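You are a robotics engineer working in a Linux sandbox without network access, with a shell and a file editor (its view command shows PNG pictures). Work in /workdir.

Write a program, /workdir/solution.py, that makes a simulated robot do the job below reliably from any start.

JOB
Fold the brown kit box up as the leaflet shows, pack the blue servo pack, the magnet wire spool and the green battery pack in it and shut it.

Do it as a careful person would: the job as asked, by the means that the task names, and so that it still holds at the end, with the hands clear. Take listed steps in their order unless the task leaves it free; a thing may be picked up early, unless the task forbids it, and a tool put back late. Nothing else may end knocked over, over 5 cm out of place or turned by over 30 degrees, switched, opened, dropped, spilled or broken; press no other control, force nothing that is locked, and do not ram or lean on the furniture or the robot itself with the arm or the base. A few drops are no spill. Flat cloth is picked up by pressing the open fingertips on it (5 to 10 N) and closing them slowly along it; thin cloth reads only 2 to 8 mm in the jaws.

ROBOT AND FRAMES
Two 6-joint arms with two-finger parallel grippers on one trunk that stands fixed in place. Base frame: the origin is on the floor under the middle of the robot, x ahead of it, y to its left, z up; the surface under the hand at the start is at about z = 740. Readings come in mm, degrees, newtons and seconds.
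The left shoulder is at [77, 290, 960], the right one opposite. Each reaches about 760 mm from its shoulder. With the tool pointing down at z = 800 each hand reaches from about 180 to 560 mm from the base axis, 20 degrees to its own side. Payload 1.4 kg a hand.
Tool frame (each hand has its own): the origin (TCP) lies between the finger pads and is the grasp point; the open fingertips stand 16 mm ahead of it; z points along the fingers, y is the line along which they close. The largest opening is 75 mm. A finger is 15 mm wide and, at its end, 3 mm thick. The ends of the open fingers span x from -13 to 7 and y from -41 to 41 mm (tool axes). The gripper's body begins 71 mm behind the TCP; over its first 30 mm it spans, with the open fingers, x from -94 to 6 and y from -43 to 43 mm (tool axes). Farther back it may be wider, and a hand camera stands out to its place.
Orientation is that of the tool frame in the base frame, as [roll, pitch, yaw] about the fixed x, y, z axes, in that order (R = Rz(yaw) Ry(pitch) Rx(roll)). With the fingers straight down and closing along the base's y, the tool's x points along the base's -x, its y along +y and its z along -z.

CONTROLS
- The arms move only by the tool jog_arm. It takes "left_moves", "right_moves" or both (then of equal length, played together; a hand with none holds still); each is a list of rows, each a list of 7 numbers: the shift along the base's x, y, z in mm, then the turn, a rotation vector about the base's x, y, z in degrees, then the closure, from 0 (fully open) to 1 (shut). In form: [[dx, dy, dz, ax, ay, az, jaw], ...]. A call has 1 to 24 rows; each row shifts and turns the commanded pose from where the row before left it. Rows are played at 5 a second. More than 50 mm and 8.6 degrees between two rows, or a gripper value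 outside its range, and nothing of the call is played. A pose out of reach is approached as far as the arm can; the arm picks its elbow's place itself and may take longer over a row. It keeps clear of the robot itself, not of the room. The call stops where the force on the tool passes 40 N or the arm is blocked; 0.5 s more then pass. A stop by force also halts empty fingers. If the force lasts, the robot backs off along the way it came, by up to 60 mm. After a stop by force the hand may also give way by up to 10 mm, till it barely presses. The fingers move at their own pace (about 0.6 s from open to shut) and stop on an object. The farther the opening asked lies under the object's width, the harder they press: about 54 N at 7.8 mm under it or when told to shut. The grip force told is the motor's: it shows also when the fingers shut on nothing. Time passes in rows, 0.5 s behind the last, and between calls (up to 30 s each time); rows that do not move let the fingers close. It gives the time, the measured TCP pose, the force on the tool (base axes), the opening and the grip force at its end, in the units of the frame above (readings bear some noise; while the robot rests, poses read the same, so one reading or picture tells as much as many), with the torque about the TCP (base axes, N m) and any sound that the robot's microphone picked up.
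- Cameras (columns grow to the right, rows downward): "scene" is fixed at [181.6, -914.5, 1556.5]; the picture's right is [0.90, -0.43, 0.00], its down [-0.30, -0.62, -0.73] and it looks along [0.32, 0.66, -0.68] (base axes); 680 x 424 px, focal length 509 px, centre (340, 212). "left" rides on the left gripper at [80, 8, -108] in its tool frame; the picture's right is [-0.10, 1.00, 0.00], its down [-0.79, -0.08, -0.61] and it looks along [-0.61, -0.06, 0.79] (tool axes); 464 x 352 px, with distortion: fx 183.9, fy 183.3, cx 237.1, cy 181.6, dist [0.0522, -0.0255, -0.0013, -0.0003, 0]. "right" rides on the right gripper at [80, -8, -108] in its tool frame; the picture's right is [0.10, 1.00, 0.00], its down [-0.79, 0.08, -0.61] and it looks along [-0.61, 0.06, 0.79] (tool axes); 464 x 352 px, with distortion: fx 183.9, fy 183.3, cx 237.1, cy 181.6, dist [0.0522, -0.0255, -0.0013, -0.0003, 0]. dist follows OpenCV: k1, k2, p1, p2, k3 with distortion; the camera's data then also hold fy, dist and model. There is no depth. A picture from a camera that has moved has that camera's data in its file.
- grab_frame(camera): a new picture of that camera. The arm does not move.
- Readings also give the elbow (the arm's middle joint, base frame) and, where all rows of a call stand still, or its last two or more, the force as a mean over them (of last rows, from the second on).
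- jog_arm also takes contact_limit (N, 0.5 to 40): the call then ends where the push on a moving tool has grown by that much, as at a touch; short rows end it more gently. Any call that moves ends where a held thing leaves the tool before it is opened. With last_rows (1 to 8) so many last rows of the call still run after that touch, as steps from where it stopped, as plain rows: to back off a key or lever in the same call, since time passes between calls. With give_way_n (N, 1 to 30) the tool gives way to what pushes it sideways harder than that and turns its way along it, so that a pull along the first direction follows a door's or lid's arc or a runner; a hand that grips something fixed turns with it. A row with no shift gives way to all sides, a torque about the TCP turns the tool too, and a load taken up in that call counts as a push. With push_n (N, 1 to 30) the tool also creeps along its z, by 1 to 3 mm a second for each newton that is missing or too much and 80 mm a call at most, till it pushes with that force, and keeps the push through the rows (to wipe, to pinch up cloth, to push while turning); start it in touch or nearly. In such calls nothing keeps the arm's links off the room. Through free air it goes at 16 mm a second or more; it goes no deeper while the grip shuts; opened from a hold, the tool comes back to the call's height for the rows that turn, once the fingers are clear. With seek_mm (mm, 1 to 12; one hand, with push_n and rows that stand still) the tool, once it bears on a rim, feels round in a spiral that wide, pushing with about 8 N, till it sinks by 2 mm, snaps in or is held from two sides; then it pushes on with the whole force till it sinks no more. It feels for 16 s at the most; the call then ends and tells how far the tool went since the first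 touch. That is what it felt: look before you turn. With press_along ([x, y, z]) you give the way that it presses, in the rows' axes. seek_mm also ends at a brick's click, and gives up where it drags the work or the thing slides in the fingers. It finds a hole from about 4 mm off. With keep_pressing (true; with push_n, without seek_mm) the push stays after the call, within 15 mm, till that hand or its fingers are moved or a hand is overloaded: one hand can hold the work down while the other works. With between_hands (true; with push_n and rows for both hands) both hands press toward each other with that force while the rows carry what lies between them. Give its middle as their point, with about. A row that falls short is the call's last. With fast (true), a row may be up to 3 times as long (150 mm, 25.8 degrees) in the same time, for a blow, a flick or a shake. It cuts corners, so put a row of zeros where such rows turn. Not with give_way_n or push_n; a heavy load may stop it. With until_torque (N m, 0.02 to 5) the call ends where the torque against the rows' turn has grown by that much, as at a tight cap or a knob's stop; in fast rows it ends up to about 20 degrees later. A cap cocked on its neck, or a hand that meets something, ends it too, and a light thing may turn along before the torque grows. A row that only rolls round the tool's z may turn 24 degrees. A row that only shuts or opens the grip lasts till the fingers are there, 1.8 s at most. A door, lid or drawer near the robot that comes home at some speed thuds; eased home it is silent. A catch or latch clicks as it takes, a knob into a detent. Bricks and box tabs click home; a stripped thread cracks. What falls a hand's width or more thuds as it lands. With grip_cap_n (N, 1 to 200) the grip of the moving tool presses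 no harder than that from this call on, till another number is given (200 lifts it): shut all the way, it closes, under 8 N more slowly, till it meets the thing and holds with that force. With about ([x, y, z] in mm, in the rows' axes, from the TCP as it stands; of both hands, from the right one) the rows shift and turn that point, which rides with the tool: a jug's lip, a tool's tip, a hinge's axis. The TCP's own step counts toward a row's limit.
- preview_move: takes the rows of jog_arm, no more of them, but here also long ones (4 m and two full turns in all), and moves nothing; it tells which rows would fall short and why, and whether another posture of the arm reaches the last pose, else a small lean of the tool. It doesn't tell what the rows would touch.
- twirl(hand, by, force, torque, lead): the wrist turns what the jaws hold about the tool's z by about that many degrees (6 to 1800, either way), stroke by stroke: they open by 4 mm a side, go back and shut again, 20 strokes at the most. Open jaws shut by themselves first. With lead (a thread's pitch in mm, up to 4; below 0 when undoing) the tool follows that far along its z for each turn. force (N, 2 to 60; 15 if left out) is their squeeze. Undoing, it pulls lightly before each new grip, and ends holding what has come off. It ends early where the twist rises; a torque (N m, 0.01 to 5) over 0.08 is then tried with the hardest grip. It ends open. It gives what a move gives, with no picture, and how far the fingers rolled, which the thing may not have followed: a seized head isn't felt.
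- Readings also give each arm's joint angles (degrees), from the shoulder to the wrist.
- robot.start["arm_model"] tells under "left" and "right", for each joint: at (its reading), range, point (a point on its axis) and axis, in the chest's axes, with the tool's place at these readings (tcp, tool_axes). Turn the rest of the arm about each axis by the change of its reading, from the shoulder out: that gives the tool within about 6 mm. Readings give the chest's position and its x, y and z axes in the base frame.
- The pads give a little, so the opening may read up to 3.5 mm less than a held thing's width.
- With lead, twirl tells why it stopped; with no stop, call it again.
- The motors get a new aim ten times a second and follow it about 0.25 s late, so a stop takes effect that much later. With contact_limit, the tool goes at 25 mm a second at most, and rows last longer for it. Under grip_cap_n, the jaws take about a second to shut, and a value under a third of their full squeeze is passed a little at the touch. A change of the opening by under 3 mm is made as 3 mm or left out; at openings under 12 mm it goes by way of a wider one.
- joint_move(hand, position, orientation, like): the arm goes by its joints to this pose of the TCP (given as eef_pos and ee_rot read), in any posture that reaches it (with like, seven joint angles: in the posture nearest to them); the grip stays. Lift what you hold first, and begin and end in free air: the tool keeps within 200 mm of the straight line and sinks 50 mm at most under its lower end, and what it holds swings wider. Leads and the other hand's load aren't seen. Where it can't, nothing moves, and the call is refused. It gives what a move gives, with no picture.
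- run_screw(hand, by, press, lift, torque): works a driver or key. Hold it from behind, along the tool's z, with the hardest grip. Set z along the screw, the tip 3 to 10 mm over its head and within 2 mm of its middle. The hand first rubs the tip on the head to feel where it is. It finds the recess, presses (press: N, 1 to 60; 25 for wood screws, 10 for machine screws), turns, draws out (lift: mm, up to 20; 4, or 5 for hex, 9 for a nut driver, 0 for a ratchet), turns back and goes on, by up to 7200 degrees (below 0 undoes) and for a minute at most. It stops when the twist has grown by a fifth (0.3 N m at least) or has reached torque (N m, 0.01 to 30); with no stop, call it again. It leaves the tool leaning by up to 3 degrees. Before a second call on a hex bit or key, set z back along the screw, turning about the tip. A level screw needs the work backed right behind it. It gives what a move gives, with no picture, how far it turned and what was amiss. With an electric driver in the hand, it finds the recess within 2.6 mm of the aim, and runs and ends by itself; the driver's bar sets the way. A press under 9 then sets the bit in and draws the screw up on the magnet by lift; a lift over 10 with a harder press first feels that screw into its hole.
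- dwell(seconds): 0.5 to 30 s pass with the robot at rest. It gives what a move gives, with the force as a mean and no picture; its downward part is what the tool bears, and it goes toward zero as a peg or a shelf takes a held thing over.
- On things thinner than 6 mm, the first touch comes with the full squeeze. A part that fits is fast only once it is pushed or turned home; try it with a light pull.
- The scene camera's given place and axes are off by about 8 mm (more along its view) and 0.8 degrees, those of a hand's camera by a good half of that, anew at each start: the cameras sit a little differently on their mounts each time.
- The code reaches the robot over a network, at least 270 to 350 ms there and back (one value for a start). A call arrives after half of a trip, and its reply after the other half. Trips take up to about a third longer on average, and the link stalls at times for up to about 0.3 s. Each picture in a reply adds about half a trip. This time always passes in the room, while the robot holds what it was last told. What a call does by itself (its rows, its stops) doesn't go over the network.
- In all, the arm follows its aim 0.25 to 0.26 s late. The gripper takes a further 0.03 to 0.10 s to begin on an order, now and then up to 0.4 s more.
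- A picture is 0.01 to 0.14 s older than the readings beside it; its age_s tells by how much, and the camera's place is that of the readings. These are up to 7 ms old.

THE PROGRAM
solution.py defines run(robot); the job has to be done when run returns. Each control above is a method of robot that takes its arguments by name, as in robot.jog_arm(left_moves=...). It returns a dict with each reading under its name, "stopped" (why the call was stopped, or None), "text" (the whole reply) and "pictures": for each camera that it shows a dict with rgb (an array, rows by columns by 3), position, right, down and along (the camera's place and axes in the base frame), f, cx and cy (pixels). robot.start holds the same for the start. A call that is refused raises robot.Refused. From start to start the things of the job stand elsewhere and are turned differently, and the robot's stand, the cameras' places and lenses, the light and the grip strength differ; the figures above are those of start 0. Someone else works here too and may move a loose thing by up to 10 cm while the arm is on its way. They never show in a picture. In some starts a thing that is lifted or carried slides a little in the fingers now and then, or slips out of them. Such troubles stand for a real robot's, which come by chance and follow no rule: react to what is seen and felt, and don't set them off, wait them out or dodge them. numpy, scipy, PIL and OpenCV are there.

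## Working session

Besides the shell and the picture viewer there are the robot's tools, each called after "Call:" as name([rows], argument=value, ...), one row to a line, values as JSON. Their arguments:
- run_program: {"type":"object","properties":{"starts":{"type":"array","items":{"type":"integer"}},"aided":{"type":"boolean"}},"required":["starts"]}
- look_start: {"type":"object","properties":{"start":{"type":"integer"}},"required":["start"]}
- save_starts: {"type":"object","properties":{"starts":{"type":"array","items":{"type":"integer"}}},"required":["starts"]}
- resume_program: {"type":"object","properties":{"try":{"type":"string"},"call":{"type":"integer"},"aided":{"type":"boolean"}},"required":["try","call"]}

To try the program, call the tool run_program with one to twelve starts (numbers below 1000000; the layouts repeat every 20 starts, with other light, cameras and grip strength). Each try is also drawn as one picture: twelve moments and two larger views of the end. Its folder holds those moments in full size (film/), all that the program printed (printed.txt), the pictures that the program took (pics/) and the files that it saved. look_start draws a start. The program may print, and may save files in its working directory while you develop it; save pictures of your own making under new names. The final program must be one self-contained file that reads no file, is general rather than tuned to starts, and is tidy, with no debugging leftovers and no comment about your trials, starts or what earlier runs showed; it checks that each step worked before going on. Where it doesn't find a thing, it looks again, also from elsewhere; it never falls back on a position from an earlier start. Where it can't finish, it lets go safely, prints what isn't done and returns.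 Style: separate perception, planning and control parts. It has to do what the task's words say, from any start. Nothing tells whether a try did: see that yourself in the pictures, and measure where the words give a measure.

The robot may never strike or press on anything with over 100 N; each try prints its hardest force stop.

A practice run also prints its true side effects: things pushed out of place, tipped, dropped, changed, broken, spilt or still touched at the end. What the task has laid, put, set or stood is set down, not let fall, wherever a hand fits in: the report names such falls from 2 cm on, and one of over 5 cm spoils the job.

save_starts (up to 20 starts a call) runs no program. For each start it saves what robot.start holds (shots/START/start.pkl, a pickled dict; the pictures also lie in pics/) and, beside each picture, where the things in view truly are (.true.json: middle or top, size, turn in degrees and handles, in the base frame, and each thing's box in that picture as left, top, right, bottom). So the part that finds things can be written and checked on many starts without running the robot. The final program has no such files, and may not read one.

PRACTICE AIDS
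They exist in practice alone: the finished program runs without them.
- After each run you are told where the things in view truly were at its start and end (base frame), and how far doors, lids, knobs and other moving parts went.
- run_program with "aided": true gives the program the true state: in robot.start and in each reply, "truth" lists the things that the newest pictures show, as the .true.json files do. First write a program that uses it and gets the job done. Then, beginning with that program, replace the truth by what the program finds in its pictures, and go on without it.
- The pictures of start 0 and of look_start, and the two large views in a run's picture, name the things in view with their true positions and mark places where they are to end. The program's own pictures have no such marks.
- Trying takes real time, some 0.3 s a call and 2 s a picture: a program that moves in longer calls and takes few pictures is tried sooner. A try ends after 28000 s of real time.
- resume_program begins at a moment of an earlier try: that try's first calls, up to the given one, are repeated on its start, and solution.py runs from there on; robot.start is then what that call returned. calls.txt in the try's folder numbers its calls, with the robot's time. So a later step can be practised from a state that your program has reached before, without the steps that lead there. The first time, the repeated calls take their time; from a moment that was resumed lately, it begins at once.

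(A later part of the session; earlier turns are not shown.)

Call:
run_program(starts=[22,24,25,27,28,31,34,30,29,33,37,36], aided=true)

```text
start 22: the program ran to its end; ended at 1146 s after 506 calls; force stops 0; side effects: none; picture: runs/084_start22/film.png
truly, at the start (base frame, mm): brown kit box middle [353.0, 72.0, 741.0], turned -149.0 degrees; blue servo pack middle [559.0, 133.0, 752.0], turned -86.0 degrees; brown kit box inside top [354.0, 71.0, 743.0], turned -149.0 degrees; magnet wire spool middle [580.0, 9.0, 751.0], turned 180.0 degrees; green battery pack middle [586.0, -106.0, 751.0], turned -109.0 degrees; brown kit box front wall middle [303.0, 158.0, 741.0], turned to -0.0 degrees (shut 90.0, open 0.0); brown kit box wall top middle [289.0, 182.0, 741.0], turned to -0.0 degrees (shut 90.0, open 0.0); brown kit box inner wall middle [275.0, 206.0, 741.0], turned to 0.0 degrees (shut 90.0, open 0.0); brown kit box right front ear middle [209.0, 104.0, 741.0], turned to -0.0 degrees (shut 90.0, open 0.0); brown kit box left front ear middle [396.0, 214.0, 741.0], turned to -0.0 degrees (shut 90.0, open 0.0); brown kit box right side middle [260.0, 17.0, 741.0], turned to -0.0 degrees (shut 90.0, open 0.0); brown kit box right back ear middle [310.0, -68.0, 741.0], turned to 0.0 degrees (shut 90.0, open 0.0); brown kit box left side middle [447.0, 128.0, 741.0], turned to -0.0 degrees (shut 90.0, open 0.0); brown kit box back wall middle [404.0, -13.0, 741.0], turned to -0.0 degrees (shut 90.0, open 0.0); brown kit box right lid wing middle [369.0, -147.0, 741.0], turned to 0.0 degrees (shut 90.0, open 0.0); brown kit box left back ear middle [497.0, 42.0, 741.0], turned to 0.0 degrees (shut 90.0, open 0.0)
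truly, at the end (base frame, mm): brown kit box middle [343.0, -86.0, 741.0], turned 177.0 degrees; blue servo pack middle [312.0, -113.0, 755.0], turned -177.0 degrees; brown kit box inside top [343.0, -87.0, 743.0], turned 177.0 degrees; magnet wire spool middle [376.0, -86.0, 754.0], turned -126.0 degrees; green battery pack middle [311.0, -54.0, 754.0], turned -177.0 degrees; red t-shirt middle [345.0, 402.0, 775.0], its own corners (two of the hem, then the upper outer ends) [[299.0, 396.0, 743.0], [340.0, 389.0, 741.0], [391.0, 330.0, 741.0], [325.0, 504.0, 741.0]], the middle of its top edge [398.0, 416.0, 747.0], 20% lying open; folded blue t-shirt middle [393.0, -368.0, 771.0], turned -94.0 degrees; folded blue t-shirt middle [398.0, -364.0, 750.0], turned -97.0 degrees; brown kit box back wall middle [339.0, -161.0, 766.0], turned to 87.6 degrees (shut 90.0, open 0.0); brown kit box right back ear middle [283.0, -154.0, 766.0], turned to 89.4 degrees (shut 90.0, open 0.0); brown kit box left back ear middle [396.0, -160.0, 766.0], turned to 89.4 degrees (shut 90.0, open 0.0); brown kit box lid middle [343.0, -93.0, 787.0], turned to 95.1 degrees (shut 90.0, open 0.0); blue tray middle [329.0, -570.0, 757.0], turned -90.0 degrees; brown kit box right lid wing middle [266.0, -87.0, 768.0], turned to 96.1 degrees (shut 90.0, open 0.0); brown kit box right side middle [259.0, -81.0, 766.0], turned to 89.9 degrees (shut 90.0, open 0.0); brown kit box left lid wing middle [420.0, -95.0, 769.0], turned to 97.0 degrees (shut 90.0, open 0.0)
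truly, parts that move: brown kit box front wall turns from 90 (shut) to 0 (open) degrees: -0 at the start, -3 to 90.7 on the way, 89.6 at the end; brown kit box wall top turns from 90 (shut) to 0 (open) degrees: -0 at the start, -0.5 to 80.5 on the way, 77.3 at the end; brown kit box inner wall turns from 90 (shut) to 0 (open) degrees: 0 at the start, -0.3 to 139.2 on the way, 101.7 at the end; brown kit box right front ear turns from 90 (shut) to 0 (open) degrees: -0 at the start, -31.1 to 157.1 on the way, 89.6 at the end; brown kit box left front ear turns from 90 (shut) to 0 (open) degrees: -0 at the start, -28.5 to 156.2 on the way, 89.6 at the end; brown kit box right side turns from 90 (shut) to 0 (open) degrees: -0 at the start, -0 to 149.7 on the way, 89.9 at the end; brown kit box right back ear turns from 90 (shut) to 0 (open) degrees: 0 at the start, -31.5 to 157.4 on the way, 89.4 at the end; brown kit box left side turns from 90 (shut) to 0 (open) degrees: -0 at the start, -0 to 149 on the way, 89.8 at the end

start 24: the program ran to its end; ended at 1089 s after 466 calls; force stops 0; side effects: none; picture: runs/084_start24/film.png
truly, at the start (base frame, mm): brown kit box middle [281.0, -13.0, 741.0], turned -177.0 degrees; blue servo pack middle [539.0, 60.0, 752.0], turned -81.0 degrees; brown kit box inside top [281.0, -15.0, 743.0], turned -177.0 degrees; magnet wire spool middle [549.0, -86.0, 751.0], turned -148.0 degrees; green battery pack middle [519.0, -194.0, 751.0], turned -91.0 degrees; brown kit box wall top middle [274.0, 114.0, 741.0], turned to -0.0 degrees (shut 90.0, open 0.0); brown kit box front wall middle [276.0, 86.0, 741.0], turned to -0.0 degrees (shut 90.0, open 0.0); brown kit box lid middle [292.0,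 -206.0, 741.0], turned to 0.0 degrees (shut 90.0, open 0.0); brown kit box left lid wing middle [390.0, -204.0, 741.0], turned to 0.0 degrees (shut 90.0, open 0.0); brown kit box inner wall middle [273.0, 141.0, 741.0], turned to 0.0 degrees (shut 90.0, open 0.0); brown kit box left front ear middle [384.0, 93.0, 741.0], turned to -0.0 degrees (shut 90.0, open 0.0); brown kit box lid flap middle [297.0, -295.0, 741.0], turned to 0.0 degrees (shut 90.0, open 0.0); brown kit box back wall middle [287.0, -112.0, 741.0], turned to -0.0 degrees (shut 90.0, open 0.0); brown kit box left back ear middle [395.0, -106.0, 741.0], turned to 0.0 degrees (shut 90.0, open 0.0); brown kit box left side middle [390.0, -7.0, 741.0], turned to -0.0 degrees (shut 90.0, open 0.0); brown kit box right lid wing middle [194.0, -215.0, 741.0], turned to 0.0 degrees (shut 90.0, open 0.0)
truly, at the end (base frame, mm): brown kit box middle [331.0, 15.0, 741.0], turned -167.0 degrees; blue servo pack middle [307.0, -20.0, 755.0], turned 15.0 degrees; brown kit box inside top [331.0, 13.0, 743.0], turned -167.0 degrees; red t-shirt middle [295.0, 301.0, 775.0], its own corners (two of the hem, then the upper outer ends) [[250.0, 296.0, 743.0], [290.0, 289.0, 741.0], [341.0, 229.0, 741.0], [275.0, 403.0, 741.0]], the middle of its top edge [349.0, 316.0, 747.0], 20% lying open; folded blue t-shirt middle [347.0, -457.0, 771.0], turned -88.0 degrees; folded blue t-shirt middle [350.0, -453.0, 750.0], turned -91.0 degrees; brown kit box wall top middle [314.0, 85.0, 791.0], turned to 85.4 degrees (shut 90.0, open 0.0); brown kit box front wall middle [314.0, 88.0, 766.0], turned to 89.4 degrees (shut 90.0, open 0.0); green t-shirt middle [553.0, 314.0, 775.0], its own corners (two of the hem, then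 the upper outer ends) [[598.0, 320.0, 743.0], [558.0, 327.0, 741.0], [507.0, 387.0, 741.0], [573.0, 213.0, 741.0]], the middle of its top edge [499.0, 300.0, 747.0], 20% lying open; brown kit box inner wall middle [315.0, 81.0, 767.0], turned to 93.8 degrees (shut 90.0, open 0.0); brown kit box lid flap middle [316.0, 77.0, 764.0], turned to 84.8 degrees (shut 90.0, open 0.0); brown kit box right back ear middle [293.0, -67.0, 766.0], turned to 89.9 degrees (shut 90.0, open 0.0); brown kit box back wall middle [349.0, -58.0, 766.0], turned to 87.7 degrees (shut 90.0, open 0.0); brown kit box left back ear middle [403.0, -41.0, 766.0], turned to 89.9 degrees (shut 90.0, open 0.0); brown kit box lid middle [333.0, 8.0, 787.0], turned to 95.0 degrees (shut 90.0, open 0.0); brown kit box left side middle [413.0, 35.0, 766.0], turned to 89.7 degrees (shut 90.0, open 0.0)
truly, parts that move: brown kit box wall top turns from 90 (shut) to 0 (open) degrees: -0 at the start, -1.1 to 90.4 on the way, 85.4 at the end; brown kit box front wall turns from 90 (shut) to 0 (open) degrees: -0 at the start, -0.5 to 90.6 on the way, 89.4 at the end; brown kit box lid turns from 90 (shut) to 0 (open) degrees: 0 at the start, -0.2 to 95 on the way, 95 at the end; brown kit box left lid wing turns from 90 (shut) to 0 (open) degrees: 0 at the start, 0 to 155.1 on the way, 87.9 at the end; brown kit box inner wall turns from 90 (shut) to 0 (open) degrees: 0 at the start, 0 to 135.7 on the way, 93.8 at the end; brown kit box left front ear turns from 90 (shut) to 0 (open) degrees: -0 at the start, -22.3 to 155.2 on the way, 89.6 at the end; brown kit box lid flap turns from 90 (shut) to 0 (open) degrees: 0 at the start, 0 to 113.3 on the way, 84.8 at the end; brown kit box back wall turns from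 90 (shut) to 0 (open) degrees: -0 at the start, -1.9 to 90.5 on the way, 87.7 at the end

start 25: the program ran to its end; ended at 1152 s after 490 calls; force stops 0; side effects: none; picture: runs/084_start25/film.png
truly, at the start (base frame, mm): brown kit box middle [342.0, 29.0, 741.0], turned 172.0 degrees; blue servo pack middle [600.0, 102.0, 752.0], turned -121.0 degrees; brown kit box inside top [342.0, 27.0, 743.0], turned 172.0 degrees; magnet wire spool middle [595.0, -20.0, 751.0], turned -27.0 degrees; green battery pack middle [569.0, -163.0, 751.0], turned 154.0 degrees; brown kit box inner wall middle [365.0, 182.0, 741.0], turned to 0.0 degrees (shut 90.0, open 0.0); brown kit box wall top middle [361.0, 154.0, 741.0], turned to -0.0 degrees (shut 90.0, open 0.0); brown kit box front wall middle [357.0, 127.0, 741.0], turned to -0.0 degrees (shut 90.0, open 0.0); brown kit box right front ear middle [249.0, 144.0, 741.0], turned to -0.0 degrees (shut 90.0, open 0.0); brown kit box left front ear middle [464.0, 112.0, 741.0], turned to -0.0 degrees (shut 90.0, open 0.0); red t-shirt middle [345.0, 352.0, 775.0], its own corners (two of the hem, then the upper outer ends) [[300.0, 346.0, 743.0], [340.0, 339.0, 741.0], [391.0, 279.0, 741.0], [325.0, 453.0, 741.0]], the middle of its top edge [399.0, 366.0, 747.0], 20% lying open; brown kit box right back ear middle [220.0, -53.0, 741.0], turned to 0.0 degrees (shut 90.0, open 0.0); brown kit box back wall middle [328.0, -70.0, 741.0], turned to -0.0 degrees (shut 90.0, open 0.0); brown kit box right lid wing middle [216.0, -151.0, 741.0], turned to 0.0 degrees (shut 90.0, open 0.0); brown kit box lid middle [314.0, -163.0, 741.0], turned to 0.0 degrees (shut 90.0, open 0.0); brown kit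 box right side middle [235.0, 44.0, 741.0], turned to -0.0 degrees (shut 90.0, open 0.0)
truly, at the end (base frame, mm): magnet wire spool middle [349.0, -10.0, 754.0], turned -39.0 degrees; green battery pack middle [282.0, 5.0, 754.0], turned -167.0 degrees; red t-shirt middle [345.0, 352.0, 775.0], its own corners (two of the hem, then the upper outer ends) [[300.0, 346.0, 743.0], [340.0, 339.0, 741.0], [391.0, 279.0, 741.0], [325.0, 453.0, 741.0]], the middle of its top edge [399.0, 366.0, 747.0], 20% lying open; folded blue t-shirt middle [397.0, -402.0, 771.0], turned -88.0 degrees; folded blue t-shirt middle [400.0, -398.0, 750.0], turned -91.0 degrees; brown kit box back wall middle [333.0, -91.0, 766.0], turned to 87.6 degrees (shut 90.0, open 0.0); brown kit box wall top middle [305.0, 53.0, 791.0], turned to 85.7 degrees (shut 90.0, open 0.0); brown kit box front wall middle [305.0, 56.0, 766.0], turned to 89.4 degrees (shut 90.0, open 0.0); brown kit box inner wall middle [306.0, 49.0, 767.0], turned to 93.5 degrees (shut 90.0, open 0.0); blue tray middle [329.0, -620.0, 757.0], turned -90.0 degrees; brown kit box lid flap middle [307.0, 45.0, 764.0], turned to 84.5 degrees (shut 90.0, open 0.0); brown kit box right lid wing middle [241.0, -37.0, 768.0], turned to 88.1 degrees (shut 90.0, open 0.0); brown kit box lid middle [320.0, -24.0, 787.0], turned to 95.1 degrees (shut 90.0, open 0.0); brown kit box right side middle [236.0, -33.0, 766.0], turned to 90.0 degrees (shut 90.0, open 0.0); green t-shirt middle [603.0, 364.0, 775.0], its own corners (two of the hem, then the upper outer ends) [[648.0, 370.0, 743.0], [608.0, 377.0, 741.0], [557.0, 437.0, 741.0], [623.0, 263.0, 741.0]], the middle of its top edge [549.0, 350.0, 747.0], 20% lying open; brown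 kit box left lid wing middle [398.0, -7.0, 768.0], turned to 88.9 degrees (shut 90.0, open 0.0)
truly, parts that move: brown kit box inner wall turns from 90 (shut) to 0 (open) degrees: 0 at the start, 0 to 138.9 on the way, 93.5 at the end; brown kit box wall top turns from 90 (shut) to 0 (open) degrees: -0 at the start, -0.4 to 90.1 on the way, 85.7 at the end; brown kit box front wall turns from 90 (shut) to 0 (open) degrees: -0 at the start, -3.8 to 90.7 on the way, 89.4 at the end; brown kit box right front ear turns from 90 (shut) to 0 (open) degrees: -0 at the start, -27.7 to 156.9 on the way, 89.6 at the end; brown kit box left front ear turns from 90 (shut) to 0 (open) degrees: -0 at the start, -30.5 to 151.3 on the way, 89.6 at the end; brown kit box right back ear turns from 90 (shut) to 0 (open) degrees: 0 at the start, -27.8 to 157.3 on the way, 89.4 at the end; brown kit box back wall turns from 90 (shut) to 0 (open) degrees: -0 at the start, -2.5 to 90.5 on the way, 87.6 at the end; brown kit box right lid wing turns from 90 (shut) to 0 (open) degrees: 0 at the start, 0 to 160 on the way, 88.1 at the end

start 27: the program ran to its end; ended at 940 s after 406 calls; force stops 0; side effects: none; picture: runs/084_start27/film.png
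truly, at the start (base frame, mm): brown kit box middle [335.0, -9.0, 741.0], turned -175.0 degrees; blue servo pack middle [527.0, 30.0, 752.0], turned 91.0 degrees; brown kit box inside top [335.0, -10.0, 743.0], turned -175.0 degrees; magnet wire spool middle [554.0, -98.0, 751.0], turned -24.0 degrees; green battery pack middle [541.0, -191.0, 751.0], turned 165.0 degrees; brown kit box lid flap middle [362.0, -290.0, 741.0], turned to 0.0 degrees (shut 90.0, open 0.0); brown kit box lid middle [353.0, -201.0, 741.0], turned to 0.0 degrees (shut 90.0, open 0.0); brown kit box left lid wing middle [451.0, -195.0, 741.0], turned to 0.0 degrees (shut 90.0, open 0.0); brown kit box right lid wing middle [256.0, -213.0, 741.0], turned to 0.0 degrees (shut 90.0, open 0.0); brown kit box back wall middle [345.0, -107.0, 741.0], turned to -0.0 degrees (shut 90.0, open 0.0); folded blue t-shirt middle [346.0, -450.0, 771.0], turned -89.0 degrees; brown kit box right front ear middle [218.0, 81.0, 741.0], turned to -0.0 degrees (shut 90.0, open 0.0); brown kit box front wall middle [326.0, 90.0, 741.0], turned to -0.0 degrees (shut 90.0, open 0.0); folded blue t-shirt middle [349.0, -446.0, 750.0], turned -91.0 degrees; brown kit box wall top middle [323.0, 118.0, 741.0], turned to -0.0 degrees (shut 90.0, open 0.0); brown kit box left back ear middle [452.0, -97.0, 741.0], turned to 0.0 degrees (shut 90.0, open 0.0)
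truly, at the end (base frame, mm): brown kit box middle [304.0, 11.0, 741.0], turned -167.0 degrees; blue servo pack middle [279.0, -24.0, 755.0], turned 17.0 degrees; brown kit box inside top [304.0, 9.0, 743.0], turned -167.0 degrees; red t-shirt middle [295.0, 301.0, 775.0], its own corners (two of the hem, then the upper outer ends) [[250.0, 296.0, 743.0], [290.0, 289.0, 741.0], [341.0, 229.0, 741.0], [275.0, 403.0, 741.0]], the middle of its top edge [349.0, 316.0, 747.0], 20% lying open; folded blue t-shirt middle [346.0, -450.0, 771.0], turned -89.0 degrees; folded blue t-shirt middle [349.0, -446.0, 750.0], turned -91.0 degrees; green t-shirt middle [553.0, 314.0, 775.0], its own corners (two of the hem, then the upper outer ends) [[598.0, 320.0, 743.0], [558.0, 327.0, 741.0], [507.0, 387.0, 741.0], [573.0, 213.0, 741.0]], the middle of its top edge [499.0, 300.0, 747.0], 20% lying open; brown kit box wall top middle [288.0, 80.0, 791.0], turned to 81.7 degrees (shut 90.0, open 0.0); brown kit box front wall middle [287.0, 84.0, 766.0], turned to 89.5 degrees (shut 90.0, open 0.0); brown kit box inner wall middle [289.0, 77.0, 767.0], turned to 97.4 degrees (shut 90.0, open 0.0); brown kit box right back ear middle [265.0, -72.0, 766.0], turned to 89.5 degrees (shut 90.0, open 0.0); brown kit box lid flap middle [290.0, 72.0, 764.0], turned to 84.6 degrees (shut 90.0, open 0.0); brown kit box back wall middle [321.0, -63.0, 766.0], turned to 87.6 degrees (shut 90.0, open 0.0); brown kit box left side middle [386.0, 30.0, 766.0], turned to 89.7 degrees (shut 90.0, open 0.0); brown kit box left lid wing middle [382.0, 24.0, 768.0], turned to 93.0 degrees (shut 90.0, open 0.0); brown kit box right lid wing middle [229.0, -12.0, 768.0], turned to 95.9 degrees (shut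 90.0, open 0.0)
truly, parts that move: brown kit box lid flap turns from 90 (shut) to 0 (open) degrees: 0 at the start, 0 to 113.4 on the way, 84.6 at the end; brown kit box lid turns from 90 (shut) to 0 (open) degrees: 0 at the start, -0.2 to 95.1 on the way, 95.1 at the end; brown kit box left lid wing turns from 90 (shut) to 0 (open) degrees: 0 at the start, 0 to 165 on the way, 93 at the end; brown kit box right lid wing turns from 90 (shut) to 0 (open) degrees: 0 at the start, 0 to 171 on the way, 95.9 at the end; brown kit box back wall turns from 90 (shut) to 0 (open) degrees: -0 at the start, -1.7 to 90.5 on the way, 87.6 at the end; brown kit box right front ear turns from 90 (shut) to 0 (open) degrees: -0 at the start, -32 to 156.5 on the way, 89.6 at the end; brown kit box front wall turns from 90 (shut) to 0 (open) degrees: -0 at the start, -0.9 to 90.7 on the way, 89.5 at the end; brown kit box wall top turns from 90 (shut) to 0 (open) degrees: -0 at the start, -0.4 to 88.2 on the way, 81.7 at the end

start 28: the program ran to its end; ended at 1152 s after 481 calls; force stops 1, the hardest at 40 N; side effects: none; picture: runs/084_start28/film.png
truly, at the start (base frame, mm): brown kit box middle [340.0, 105.0, 741.0], turned -176.0 degrees; blue servo pack middle [556.0, 125.0, 752.0], turned 101.0 degrees; brown kit box inside top [340.0, 104.0, 743.0], turned -176.0 degrees; magnet wire spool middle [507.0, 4.0, 751.0], turned -4.0 degrees; green battery pack middle [524.0, -105.0, 751.0], turned 173.0 degrees; brown kit box wall top middle [330.0, 232.0, 741.0], turned to -0.0 degrees (shut 90.0, open 0.0); brown kit box front wall middle [332.0, 204.0, 741.0], turned to -0.0 degrees (shut 90.0, open 0.0); brown kit box inner wall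 middle [328.0, 260.0, 741.0], turned to 0.0 degrees (shut 90.0, open 0.0); brown kit box left front ear middle [440.0, 214.0, 741.0], turned to -0.0 degrees (shut 90.0, open 0.0); brown kit box right front ear middle [224.0, 198.0, 741.0], turned to -0.0 degrees (shut 90.0, open 0.0); red t-shirt middle [295.0, 402.0, 775.0], its own corners (two of the hem, then the upper outer ends) [[249.0, 396.0, 743.0], [290.0, 389.0, 741.0], [341.0, 330.0, 741.0], [275.0, 504.0, 741.0]], the middle of its top edge [348.0, 416.0, 747.0], 20% lying open; brown kit box left side middle [448.0, 114.0, 741.0], turned to -0.0 degrees (shut 90.0, open 0.0); brown kit box right side middle [231.0, 97.0, 741.0], turned to -0.0 degrees (shut 90.0, open 0.0); brown kit box right lid wing middle [256.0, -98.0, 741.0], turned to 0.0 degrees (shut 90.0, open 0.0); brown kit box lid middle [354.0, -87.0, 741.0], turned to 0.0 degrees (shut 90.0, open 0.0); brown kit box right back ear middle [239.0, -1.0, 741.0], turned to 0.0 degrees (shut 90.0, open 0.0)
truly, at the end (base frame, mm): brown kit box middle [299.0, -39.0, 741.0], turned -175.0 degrees; blue servo pack middle [273.0, -70.0, 755.0], turned 8.0 degrees; brown kit box inside top [299.0, -41.0, 743.0], turned -175.0 degrees; magnet wire spool middle [334.0, -32.0, 754.0], turned 46.0 degrees; folded blue t-shirt middle [346.0, -350.0, 771.0], turned -89.0 degrees; red t-shirt middle [295.0, 402.0, 775.0], its own corners (two of the hem, then the upper outer ends) [[249.0, 396.0, 743.0], [290.0, 389.0, 741.0], [341.0, 330.0, 741.0], [275.0, 504.0, 741.0]], the middle of its top edge [348.0, 416.0, 747.0], 20% lying open; folded blue t-shirt middle [349.0, -346.0, 750.0], turned -91.0 degrees; brown kit box back wall middle [306.0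, -115.0, 766.0], turned to 87.7 degrees (shut 90.0, open 0.0); brown kit box right back ear middle [249.0, -116.0, 766.0], turned to 89.7 degrees (shut 90.0, open 0.0); blue tray middle [279.0, -570.0, 757.0], turned -90.0 degrees; brown kit box left back ear middle [362.0, -105.0, 766.0], turned to 89.7 degrees (shut 90.0, open 0.0); green t-shirt middle [553.0, 415.0, 775.0], its own corners (two of the hem, then the upper outer ends) [[598.0, 420.0, 743.0], [557.0, 427.0, 741.0], [507.0, 487.0, 741.0], [573.0, 313.0, 741.0]], the middle of its top edge [499.0, 401.0, 747.0], 20% lying open; brown kit box lid middle [300.0, -46.0, 787.0], turned to 94.9 degrees (shut 90.0, open 0.0); brown kit box right lid wing middle [222.0, -51.0, 769.0], turned to 96.0 degrees (shut 90.0, open 0.0); brown kit box wall top middle [293.0, 32.0, 791.0], turned to 84.3 degrees (shut 90.0, open 0.0); yellow tray middle [482.0, -570.0, 755.0], turned -90.0 degrees
truly, parts that move: brown kit box wall top turns from 90 (shut) to 0 (open) degrees: -0 at the start, -0.5 to 88.1 on the way, 84.3 at the end; brown kit box front wall turns from 90 (shut) to 0 (open) degrees: -0 at the start, -1.4 to 90.6 on the way, 89.4 at the end; brown kit box inner wall turns from 90 (shut) to 0 (open) degrees: 0 at the start, -0.1 to 128.8 on the way, 94.9 at the end; brown kit box left front ear turns from 90 (shut) to 0 (open) degrees: -0 at the start, -25.2 to 149.9 on the way, 89.6 at the end; brown kit box right front ear turns from 90 (shut) to 0 (open) degrees: -0 at the start, -36.1 to 150.8 on the way, 89.6 at the end; brown kit box left side turns from 90 (shut) to 0 (open) degrees: -0 at the start, -0 to 147.3 on the way, 89.7 at the end; brown kit box right side turns from 90 (shut) to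 0 (open) degrees: -0 at the start, -0 to 151.5 on the way, 89.7 at the end; brown kit box right lid wing turns from 90 (shut) to 0 (open) degrees: 0 at the start, 0 to 170.6 on the way, 96 at the end

start 31: the program ran to its end; ended at 1328 s after 548 calls; force stops 3, the hardest at 40 N; side effects: none; picture: runs/084_start31/film.png
truly, at the start (base frame, mm): brown kit box middle [336.0, 101.0, 741.0], turned -178.0 degrees; blue servo pack middle [576.0, 175.0, 752.0], turned 99.0 degrees; brown kit box inside top [336.0, 99.0, 743.0], turned -178.0 degrees; magnet wire spool middle [606.0, 42.0, 751.0], turned 34.0 degrees; green battery pack middle [553.0, -61.0, 751.0], turned 89.0 degrees; brown kit box right lid wing middle [243.0, -99.0, 741.0], turned to 0.0 degrees (shut 90.0, open 0.0); brown kit box right back ear middle [230.0, -1.0, 741.0], turned to 0.0 degrees (shut 90.0, open 0.0); brown kit box lid middle [341.0, -93.0, 741.0], turned to 0.0 degrees (shut 90.0, open 0.0); brown kit box back wall middle [339.0, 1.0, 741.0], turned to -0.0 degrees (shut 90.0, open 0.0); brown kit box lid flap middle [344.0, -182.0, 741.0], turned to 0.0 degrees (shut 90.0, open 0.0); brown kit box front wall middle [333.0, 200.0, 741.0], turned to -0.0 degrees (shut 90.0, open 0.0); brown kit box wall top middle [332.0, 228.0, 741.0], turned to -0.0 degrees (shut 90.0, open 0.0); brown kit box right front ear middle [224.0, 198.0, 741.0], turned to -0.0 degrees (shut 90.0, open 0.0); brown kit box right side middle [227.0, 97.0, 741.0], turned to -0.0 degrees (shut 90.0, open 0.0); brown kit box inner wall middle [331.0, 255.0, 741.0], turned to 0.0 degrees (shut 90.0, open 0.0); brown kit box left lid wing middle [439.0, -93.0, 741.0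], turned to 0.0 degrees (shut 90.0, open 0.0)
truly, at the end (base frame, mm): brown kit box middle [307.0, -43.0, 741.0], turned 177.0 degrees; blue servo pack middle [277.0, -67.0, 755.0], turned 0.0 degrees; brown kit box inside top [307.0, -44.0, 743.0], turned 177.0 degrees; magnet wire spool middle [337.0, -37.0, 754.0], turned 53.0 degrees; green battery pack middle [273.0, -12.0, 754.0], turned 174.0 degrees; folded blue t-shirt middle [395.0, -309.0, 771.0], turned -87.0 degrees; red t-shirt middle [345.0, 452.0, 775.0], its own corners (two of the hem, then the upper outer ends) [[299.0, 446.0, 743.0], [340.0, 439.0, 741.0], [391.0, 380.0, 741.0], [325.0, 554.0, 741.0]], the middle of its top edge [398.0, 466.0, 747.0], 20% lying open; folded blue t-shirt middle [400.0, -305.0, 750.0], turned -89.0 degrees; blue tray middle [329.0, -520.0, 757.0], turned -90.0 degrees; brown kit box back wall middle [303.0, -118.0, 766.0], turned to 87.6 degrees (shut 90.0, open 0.0); brown kit box left back ear middle [359.0, -117.0, 766.0], turned to 89.8 degrees (shut 90.0, open 0.0); brown kit box right back ear middle [246.0, -111.0, 766.0], turned to 89.4 degrees (shut 90.0, open 0.0); brown kit box lid middle [307.0, -50.0, 788.0], turned to 94.6 degrees (shut 90.0, open 0.0); brown kit box wall top middle [311.0, 29.0, 791.0], turned to 84.3 degrees (shut 90.0, open 0.0); brown kit box front wall middle [311.0, 32.0, 766.0], turned to 89.4 degrees (shut 90.0, open 0.0); brown kit box right lid wing middle [229.0, -43.0, 769.0], turned to 96.6 degrees (shut 90.0, open 0.0)
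truly, parts that move: brown kit box right lid wing turns from 90 (shut) to 0 (open) degrees: 0 at the start, 0 to 172 on the way, 96.6 at the end; brown kit box right back ear turns from 90 (shut) to 0 (open) degrees: 0 at the start, -22.9 to 157.5 on the way, 89.4 at the end; brown kit box lid turns from 90 (shut) to 0 (open) degrees: 0 at the start, -0.1 to 94.6 on the way, 94.6 at the end; brown kit box back wall turns from 90 (shut) to 0 (open) degrees: -0 at the start, -2.3 to 90.5 on the way, 87.6 at the end; brown kit box lid flap turns from 90 (shut) to 0 (open) degrees: 0 at the start, 0 to 113.5 on the way, 85.1 at the end; brown kit box front wall turns from 90 (shut) to 0 (open) degrees: -0 at the start, -1 to 90.6 on the way, 89.4 at the end; brown kit box wall top turns from 90 (shut) to 0 (open) degrees: -0 at the start, -2.1 to 88.7 on the way, 84.3 at the end; brown kit box right front ear turns from 90 (shut) to 0 (open) degrees: -0 at the start, -22.6 to 157.7 on the way, 89.6 at the end

start 34: the program ran to its end; ended at 1287 s after 565 calls; force stops 2, the hardest at 40 N; side effects: none; picture: runs/084_start34/film.png
truly, at the start (base frame, mm): brown kit box middle [295.0, 120.0, 741.0], turned -153.0 degrees; blue servo pack middle [567.0, 214.0, 752.0], turned 23.0 degrees; brown kit box inside top [296.0, 119.0, 743.0], turned -153.0 degrees; magnet wire spool middle [536.0, 88.0, 751.0], turned 120.0 degrees; green battery pack middle [537.0, -61.0, 751.0], turned -108.0 degrees; brown kit box right back ear middle [244.0, -17.0, 741.0], turned to 0.0 degrees (shut 90.0, open 0.0); brown kit box right lid wing middle [299.0, -99.0, 741.0], turned to 0.0 degrees (shut 90.0, open 0.0); brown kit box back wall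 middle [341.0, 32.0, 741.0], turned to -0.0 degrees (shut 90.0, open 0.0); brown kit box left front ear middle [345.0, 259.0, 741.0], turned to -0.0 degrees (shut 90.0, open 0.0); brown kit box lid middle [384.0, -51.0, 741.0], turned to 0.0 degrees (shut 90.0, open 0.0); brown kit box left side middle [392.0, 170.0, 741.0], turned to -0.0 degrees (shut 90.0, open 0.0); brown kit box right side middle [199.0, 70.0, 741.0], turned to -0.0 degrees (shut 90.0, open 0.0); brown kit box front wall middle [249.0, 208.0, 741.0], turned to -0.0 degrees (shut 90.0, open 0.0); brown kit box wall top middle [236.0, 233.0, 741.0], turned to -0.0 degrees (shut 90.0, open 0.0); brown kit box inner wall middle [224.0, 257.0, 741.0], turned to 0.0 degrees (shut 90.0, open 0.0); brown kit box lid flap middle [426.0, -131.0, 741.0], turned to 0.0 degrees (shut 90.0, open 0.0)
truly, at the end (base frame, mm): brown kit box middle [273.0, 54.0, 741.0], turned -168.0 degrees; blue servo pack middle [249.0, 14.0, 755.0], turned -171.0 degrees; brown kit box inside top [273.0, 52.0, 743.0], turned -168.0 degrees; magnet wire spool middle [318.0, 56.0, 754.0], turned -119.0 degrees; green battery pack middle [238.0, 70.0, 754.0], turned -169.0 degrees; folded blue t-shirt middle [342.0, -314.0, 771.0], turned -92.0 degrees; folded blue t-shirt middle [347.0, -310.0, 750.0], turned -95.0 degrees; red t-shirt middle [295.0, 452.0, 775.0], its own corners (two of the hem, then the upper outer ends) [[249.0, 446.0, 743.0], [290.0, 439.0, 741.0], [341.0, 380.0, 741.0], [275.0, 554.0, 741.0]], the middle of its top edge [348.0, 466.0, 747.0], 20% lying open; brown kit box lid flap middle [304.0, -89.0, 923.0], turned to 60.1 degrees (shut 90.0, open 0.0); blue tray middle [279.0, -520.0, 757.0],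 turned -90.0 degrees; brown kit box wall top middle [257.0, 124.0, 791.0], turned to 89.1 degrees (shut 90.0, open 0.0); brown kit box front wall middle [257.0, 127.0, 766.0], turned to 89.4 degrees (shut 90.0, open 0.0); brown kit box lid middle [301.0, -76.0, 842.0], turned to 21.6 degrees (shut 90.0, open 0.0); brown kit box inner wall middle [258.0, 120.0, 766.0], turned to 90.1 degrees (shut 90.0, open 0.0); brown kit box right lid wing middle [222.0, -77.0, 852.0], turned to 97.0 degrees (shut 90.0, open 0.0); yellow tray middle [482.0, -520.0, 755.0], turned -90.0 degrees
truly, parts that move: brown kit box right back ear turns from 90 (shut) to 0 (open) degrees: 0 at the start, -28.5 to 157.4 on the way, 86.4 at the end; brown kit box right lid wing turns from 90 (shut) to 0 (open) degrees: 0 at the start, 0 to 172 on the way, 97 at the end; brown kit box back wall turns from 90 (shut) to 0 (open) degrees: -0 at the start, -1.6 to 90.6 on the way, 47.2 at the end; brown kit box left front ear turns from 90 (shut) to 0 (open) degrees: -0 at the start, -25.8 to 154.1 on the way, 89.6 at the end; brown kit box lid turns from 90 (shut) to 0 (open) degrees: 0 at the start, -0.2 to 42.5 on the way, 21.6 at the end; brown kit box left side turns from 90 (shut) to 0 (open) degrees: -0 at the start, -0 to 148.2 on the way, 89.1 at the end; brown kit box right side turns from 90 (shut) to 0 (open) degrees: -0 at the start, -0 to 148.9 on the way, 89.5 at the end; brown kit box front wall turns from 90 (shut) to 0 (open) degrees: -0 at the start, -0.1 to 90.6 on the way, 89.4 at the end

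start 30: the program ran to its end; ended at 1370 s after 616 calls; force stops 0; side effects: none; picture: runs/084_start30/film.png
truly, at the start (base frame, mm): brown kit box middle [447.0, 5.0, 741.0], turned 174.0 degrees; blue servo pack middle [627.0, 33.0, 752.0], turned -22.0 degrees; brown kit box inside top [447.0, 3.0, 743.0], turned 174.0 degrees; magnet wire spool middle [649.0, -117.0, 751.0], turned -42.0 degrees; green battery pack middle [626.0, -201.0, 751.0], turned 110.0 degrees; brown kit box right lid wing middle [328.0, -180.0, 741.0], turned to 0.0 degrees (shut 90.0, open 0.0); brown kit box lid middle [426.0, -188.0, 741.0], turned to 0.0 degrees (shut 90.0, open 0.0); brown kit box right back ear middle [328.0, -82.0, 741.0], turned to 0.0 degrees (shut 90.0, open 0.0); brown kit box back wall middle [436.0, -94.0, 741.0], turned to -0.0 degrees (shut 90.0, open 0.0); brown kit box lid flap middle [417.0, -276.0, 741.0], turned to 0.0 degrees (shut 90.0, open 0.0); brown kit box right front ear middle [350.0, 116.0, 741.0], turned to -0.0 degrees (shut 90.0, open 0.0); brown kit box right side middle [339.0, 16.0, 741.0], turned to -0.0 degrees (shut 90.0, open 0.0); brown kit box left lid wing middle [523.0, -201.0, 741.0], turned to 0.0 degrees (shut 90.0, open 0.0); brown kit box left back ear middle [544.0, -105.0, 741.0], turned to 0.0 degrees (shut 90.0, open 0.0); brown kit box front wall middle [457.0, 103.0, 741.0], turned to -0.0 degrees (shut 90.0, open 0.0); brown kit box wall top middle [460.0, 131.0, 741.0], turned to -0.0 degrees (shut 90.0, open 0.0)
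truly, at the end (base frame, mm): brown kit box middle [343.0, -82.0, 741.0], turned -180.0 degrees; blue servo pack middle [317.0, -113.0, 755.0], turned -1.0 degrees; brown kit box inside top [343.0, -84.0, 743.0], turned -180.0 degrees; magnet wire spool middle [375.0, -80.0, 754.0], turned -94.0 degrees; green battery pack middle [309.0, -52.0, 754.0], turned 178.0 degrees; red t-shirt middle [396.0, 301.0, 775.0], its own corners (two of the hem, then the upper outer ends) [[350.0, 296.0, 743.0], [390.0, 289.0, 741.0], [443.0, 229.0, 741.0], [375.0, 403.0, 741.0]], the middle of its top edge [449.0, 316.0, 747.0], 20% lying open; brown kit box right back ear middle [287.0, -154.0, 766.0], turned to 89.4 degrees (shut 90.0, open 0.0); folded blue t-shirt middle [447.0, -469.0, 771.0], turned -94.0 degrees; brown kit box back wall middle [343.0, -158.0, 766.0], turned to 87.5 degrees (shut 90.0, open 0.0); folded blue t-shirt middle [450.0, -457.0, 750.0], turned -93.0 degrees; brown kit box left back ear middle [400.0, -153.0, 766.0], turned to 89.4 degrees (shut 90.0, open 0.0); brown kit box lid middle [343.0, -89.0, 789.0], turned to 94.1 degrees (shut 90.0, open 0.0); brown kit box right lid wing middle [263.0, -87.0, 770.0], turned to 87.8 degrees (shut 90.0, open 0.0); brown kit box right side middle [259.0, -82.0, 766.0], turned to 89.6 degrees (shut 90.0, open 0.0); brown kit box left lid wing middle [422.0, -86.0, 770.0], turned to 90.8 degrees (shut 90.0, open 0.0); brown kit box left side middle [427.0, -82.0, 766.0], turned to 89.7 degrees (shut 90.0, open 0.0)
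truly, parts that move: brown kit box right lid wing turns from 90 (shut) to 0 (open) degrees: 0 at the start, 0 to 157.1 on the way, 87.8 at the end; brown kit box lid turns from 90 (shut) to 0 (open) degrees: 0 at the start, -0.4 to 94.1 on the way, 94.1 at the end; brown kit box right back ear turns from 90 (shut) to 0 (open) degrees: 0 at the start, -30.3 to 157.6 on the way, 89.4 at the end; brown kit box back wall turns from 90 (shut) to 0 (open) degrees: -0 at the start, -1.4 to 90.5 on the way, 87.5 at the end; brown kit box lid flap turns from 90 (shut) to 0 (open) degrees: 0 at the start, 0 to 116.3 on the way, 85.7 at the end; brown kit box right front ear turns from 90 (shut) to 0 (open) degrees: -0 at the start, -29.9 to 157.1 on the way, 89.6 at the end; brown kit box right side turns from 90 (shut) to 0 (open) degrees: -0 at the start, -0 to 149.2 on the way, 89.6 at the end; brown kit box left lid wing turns from 90 (shut) to 0 (open) degrees: 0 at the start, 0 to 162.9 on the way, 90.8 at the end

start 29: the program ran to its end; ended at 1435 s after 578 calls; force stops 0; side effects: none; picture: runs/084_start29/film.png
truly, at the start (base frame, mm): brown kit box middle [501.0, 121.0, 741.0], turned 166.0 degrees; blue servo pack middle [664.0, 133.0, 752.0], turned 77.0 degrees; brown kit box inside top [501.0, 119.0, 743.0], turned 166.0 degrees; magnet wire spool middle [665.0, 46.0, 751.0], turned 168.0 degrees; green battery pack middle [646.0, -105.0, 751.0], turned 130.0 degrees; brown kit box right lid wing middle [359.0, -46.0, 741.0], turned to 0.0 degrees (shut 90.0, open 0.0); brown kit box right side middle [396.0, 147.0, 741.0], turned to -0.0 degrees (shut 90.0, open 0.0); brown kit box right back ear middle [372.0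, 51.0, 741.0], turned to 0.0 degrees (shut 90.0, open 0.0); brown kit box right front ear middle [420.0, 244.0, 741.0], turned to -0.0 degrees (shut 90.0, open 0.0); brown kit box lid flap middle [434.0, -154.0, 741.0], turned to 0.0 degrees (shut 90.0, open 0.0); brown kit box lid middle [455.0, -67.0, 741.0], turned to 0.0 degrees (shut 90.0, open 0.0); brown kit box back wall middle [478.0, 25.0, 741.0], turned to -0.0 degrees (shut 90.0, open 0.0); red t-shirt middle [395.0, 402.0, 775.0], its own corners (two of the hem, then the upper outer ends) [[349.0, 396.0, 743.0], [390.0, 389.0, 741.0], [441.0, 330.0, 741.0], [375.0, 504.0, 741.0]], the middle of its top edge [448.0, 416.0, 747.0], 20% lying open; brown kit box front wall middle [525.0, 217.0, 741.0], turned to -0.0 degrees (shut 90.0, open 0.0); brown kit box wall top middle [532.0, 244.0, 741.0], turned to -0.0 degrees (shut 90.0, open 0.0); brown kit box left lid wing middle [550.0, -93.0, 741.0], turned to 0.0 degrees (shut 90.0, open 0.0)
truly, at the end (base frame, mm): brown kit box middle [350.0, -84.0, 741.0], turned 179.0 degrees; blue servo pack middle [324.0, -118.0, 755.0], turned -4.0 degrees; brown kit box inside top [350.0, -86.0, 743.0], turned 179.0 degrees; magnet wire spool middle [390.0, -79.0, 754.0], turned 131.0 degrees; green battery pack middle [320.0, -60.0, 754.0], turned -3.0 degrees; red t-shirt middle [395.0, 402.0, 775.0], its own corners (two of the hem, then the upper outer ends) [[349.0, 396.0, 743.0], [390.0, 389.0, 741.0], [441.0, 330.0, 741.0], [375.0, 504.0, 741.0]], the middle of its top edge [448.0, 416.0, 747.0], 20% lying open; folded blue t-shirt middle [446.0, -351.0, 771.0], turned -89.0 degrees; folded blue t-shirt middle [449.0, -346.0, 750.0], turned -91.0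 degrees; brown kit box right back ear middle [292.0, -155.0, 766.0], turned to 89.4 degrees (shut 90.0, open 0.0); brown kit box back wall middle [349.0, -160.0, 766.0], turned to 87.6 degrees (shut 90.0, open 0.0); brown kit box left back ear middle [405.0, -157.0, 766.0], turned to 89.6 degrees (shut 90.0, open 0.0); brown kit box lid middle [350.0, -91.0, 787.0], turned to 95.1 degrees (shut 90.0, open 0.0); brown kit box right lid wing middle [273.0, -87.0, 768.0], turned to 95.9 degrees (shut 90.0, open 0.0); brown kit box right side middle [266.0, -83.0, 766.0], turned to 89.8 degrees (shut 90.0, open 0.0); blue tray middle [379.0, -570.0, 757.0], turned -90.0 degrees; brown kit box left lid wing middle [428.0, -91.0, 769.0], turned to 96.7 degrees (shut 90.0, open 0.0)
truly, parts that move: brown kit box right lid wing turns from 90 (shut) to 0 (open) degrees: 0 at the start, 0 to 169.8 on the way, 95.9 at the end; brown kit box right side turns from 90 (shut) to 0 (open) degrees: -0 at the start, -0 to 146.9 on the way, 89.8 at the end; brown kit box right back ear turns from 90 (shut) to 0 (open) degrees: 0 at the start, -23 to 156.9 on the way, 89.4 at the end; brown kit box right front ear turns from 90 (shut) to 0 (open) degrees: -0 at the start, -22.8 to 156.4 on the way, 89.6 at the end; brown kit box lid flap turns from 90 (shut) to 0 (open) degrees: 0 at the start, 0 to 113.1 on the way, 84.6 at the end; brown kit box lid turns from 90 (shut) to 0 (open) degrees: 0 at the start, -0.3 to 95.1 on the way, 95.1 at the end; brown kit box back wall turns from 90 (shut) to 0 (open) degrees: -0 at the start, -1.4 to 90.5 on the way, 87.6 at the end; brown kit box front wall turns from 90 (shut) to 0 (open) degrees: -0 at the start, -1.5 to 90.6 on the way, 89.4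 at the end

start 33: the program ran to its end; ended at 416 s after 168 calls; force stops 0; side effects: none; picture: runs/084_start33/film.png
truly, at the start (base frame, mm): brown kit box middle [409.0, 85.0, 741.0], turned 178.0 degrees; blue servo pack middle [617.0, 92.0, 752.0], turned 72.0 degrees; brown kit box inside top [409.0, 84.0, 743.0], turned 178.0 degrees; magnet wire spool middle [667.0, -18.0, 751.0], turned 49.0 degrees; green battery pack middle [644.0, -118.0, 751.0], turned -139.0 degrees; brown kit box right lid wing middle [305.0, -107.0, 741.0], turned to 0.0 degrees (shut 90.0, open 0.0); brown kit box lid middle [403.0, -108.0, 741.0], turned to 0.0 degrees (shut 90.0, open 0.0); brown kit box right front ear middle [304.0, 190.0, 741.0], turned to -0.0 degrees (shut 90.0, open 0.0); brown kit box right side middle [301.0, 89.0, 741.0], turned to -0.0 degrees (shut 90.0, open 0.0); brown kit box lid flap middle [400.0, -197.0, 741.0], turned to 0.0 degrees (shut 90.0, open 0.0); brown kit box right back ear middle [298.0, -10.0, 741.0], turned to 0.0 degrees (shut 90.0, open 0.0); brown kit box back wall middle [406.0, -14.0, 741.0], turned to -0.0 degrees (shut 90.0, open 0.0); brown kit box front wall middle [413.0, 185.0, 741.0], turned to -0.0 degrees (shut 90.0, open 0.0); brown kit box wall top middle [414.0, 213.0, 741.0], turned to -0.0 degrees (shut 90.0, open 0.0); brown kit box inner wall middle [415.0, 240.0, 741.0], turned to 0.0 degrees (shut 90.0, open 0.0); brown kit box left lid wing middle [501.0, -114.0, 741.0], turned to 0.0 degrees (shut 90.0, open 0.0)
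truly, at the end (base frame, mm): brown kit box middle [395.0, 35.0, 742.0], turned 175.0 degrees; blue servo pack middle [617.0, 92.0, 752.0], turned 72.0 degrees; brown kit box inside top [395.0, 33.0, 743.0], turned 175.0 degrees; magnet wire spool middle [667.0, -18.0, 751.0], turned 49.0 degrees; green battery pack middle [644.0, -118.0, 751.0], turned -139.0 degrees; brown kit box inner wall middle [408.0, 189.0, 741.0], turned to 0.2 degrees (shut 90.0, open 0.0); brown kit box wall top middle [406.0, 162.0, 742.0], turned to -0.2 degrees (shut 90.0, open 0.0); brown kit box front wall middle [404.0, 134.0, 742.0], turned to -0.0 degrees (shut 90.0, open 0.0); brown kit box left front ear middle [495.0, 127.0, 765.0], turned to -11.6 degrees (shut 90.0, open 0.0); brown kit box right front ear middle [299.0, 136.0, 766.0], turned to -41.9 degrees (shut 90.0, open 0.0); brown kit box left side middle [481.0, 28.0, 766.0], turned to 85.0 degrees (shut 90.0, open 0.0); brown kit box right side middle [311.0, 42.0, 766.0], turned to 88.4 degrees (shut 90.0, open 0.0); red t-shirt middle [395.0, 401.0, 775.0], its own corners (two of the hem, then the upper outer ends) [[350.0, 396.0, 743.0], [390.0, 389.0, 741.0], [442.0, 330.0, 741.0], [375.0, 503.0, 741.0]], the middle of its top edge [449.0, 416.0, 747.0], 20% lying open; brown kit box left back ear middle [448.0, -42.0, 768.0], turned to 87.6 degrees (shut 90.0, open 0.0); brown kit box lid flap middle [372.0, -239.0, 758.0], turned to 53.3 degrees (shut 90.0, open 0.0); folded blue t-shirt middle [446.0, -351.0, 771.0], turned -89.0 degrees
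truly, parts that move: brown kit box right lid wing turns from 90 (shut) to 0 (open) degrees: 0 at the start, 0 to 0.3 on the way, 0.3 at the end; brown kit box lid turns from 90 (shut) to 0 (open) degrees: 0 at the start, -0.2 to 0.1 on the way, -0 at the end; brown kit box right front ear turns from 90 (shut) to 0 (open) degrees: -0 at the start, -78.8 to 0.1 on the way, -41.9 at the end; brown kit box right side turns from 90 (shut) to 0 (open) degrees: -0 at the start, -0 to 162.2 on the way, 88.4 at the end; brown kit box lid flap turns from 90 (shut) to 0 (open) degrees: 0 at the start, 0 to 103 on the way, 53.3 at the end; brown kit box right back ear turns from 90 (shut) to 0 (open) degrees: 0 at the start, -78.9 to 0.2 on the way, -42 at the end; brown kit box back wall turns from 90 (shut) to 0 (open) degrees: -0 at the start, -1.7 to 0.2 on the way, 0 at the end; brown kit box front wall turns from 90 (shut) to 0 (open) degrees: -0 at the start, -3 to 0.3 on the way, -0 at the end

start 37: the program ran to its end; ended at 1253 s after 515 calls; force stops 2, the hardest at 51 N; side effects: none; picture: runs/084_start37/film.png
truly, at the start (base frame, mm): brown kit box middle [336.0, 55.0, 741.0], turned -176.0 degrees; blue servo pack middle [580.0, 123.0, 752.0], turned 176.0 degrees; brown kit box inside top [336.0, 53.0, 743.0], turned -176.0 degrees; magnet wire spool middle [584.0, 33.0, 751.0], turned 9.0 degrees; green battery pack middle [589.0, -61.0, 751.0], turned -92.0 degrees; brown kit box back wall middle [342.0, -44.0, 741.0], turned to -0.0 degrees (shut 90.0, open 0.0); brown kit box lid middle [348.0, -138.0, 741.0], turned to 0.0 degrees (shut 90.0, open 0.0); brown kit box inner wall middle [326.0, 209.0, 741.0], turned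 to 0.0 degrees (shut 90.0, open 0.0); brown kit box wall top middle [327.0, 182.0, 741.0], turned to -0.0 degrees (shut 90.0, open 0.0); brown kit box right back ear middle [234.0, -50.0, 741.0], turned to 0.0 degrees (shut 90.0, open 0.0); brown kit box right lid wing middle [250.0, -147.0, 741.0], turned to 0.0 degrees (shut 90.0, open 0.0); brown kit box left front ear middle [437.0, 162.0, 741.0], turned to -0.0 degrees (shut 90.0, open 0.0); red t-shirt middle [345.0, 402.0, 775.0], its own corners (two of the hem, then the upper outer ends) [[299.0, 396.0, 743.0], [340.0, 389.0, 741.0], [391.0, 330.0, 741.0], [325.0, 504.0, 741.0]], the middle of its top edge [398.0, 416.0, 747.0], 20% lying open; brown kit box front wall middle [329.0, 154.0, 741.0], turned to -0.0 degrees (shut 90.0, open 0.0); brown kit box left back ear middle [450.0, -37.0, 741.0], turned to 0.0 degrees (shut 90.0, open 0.0); brown kit box left lid wing middle [446.0, -135.0, 741.0], turned to 0.0 degrees (shut 90.0, open 0.0)
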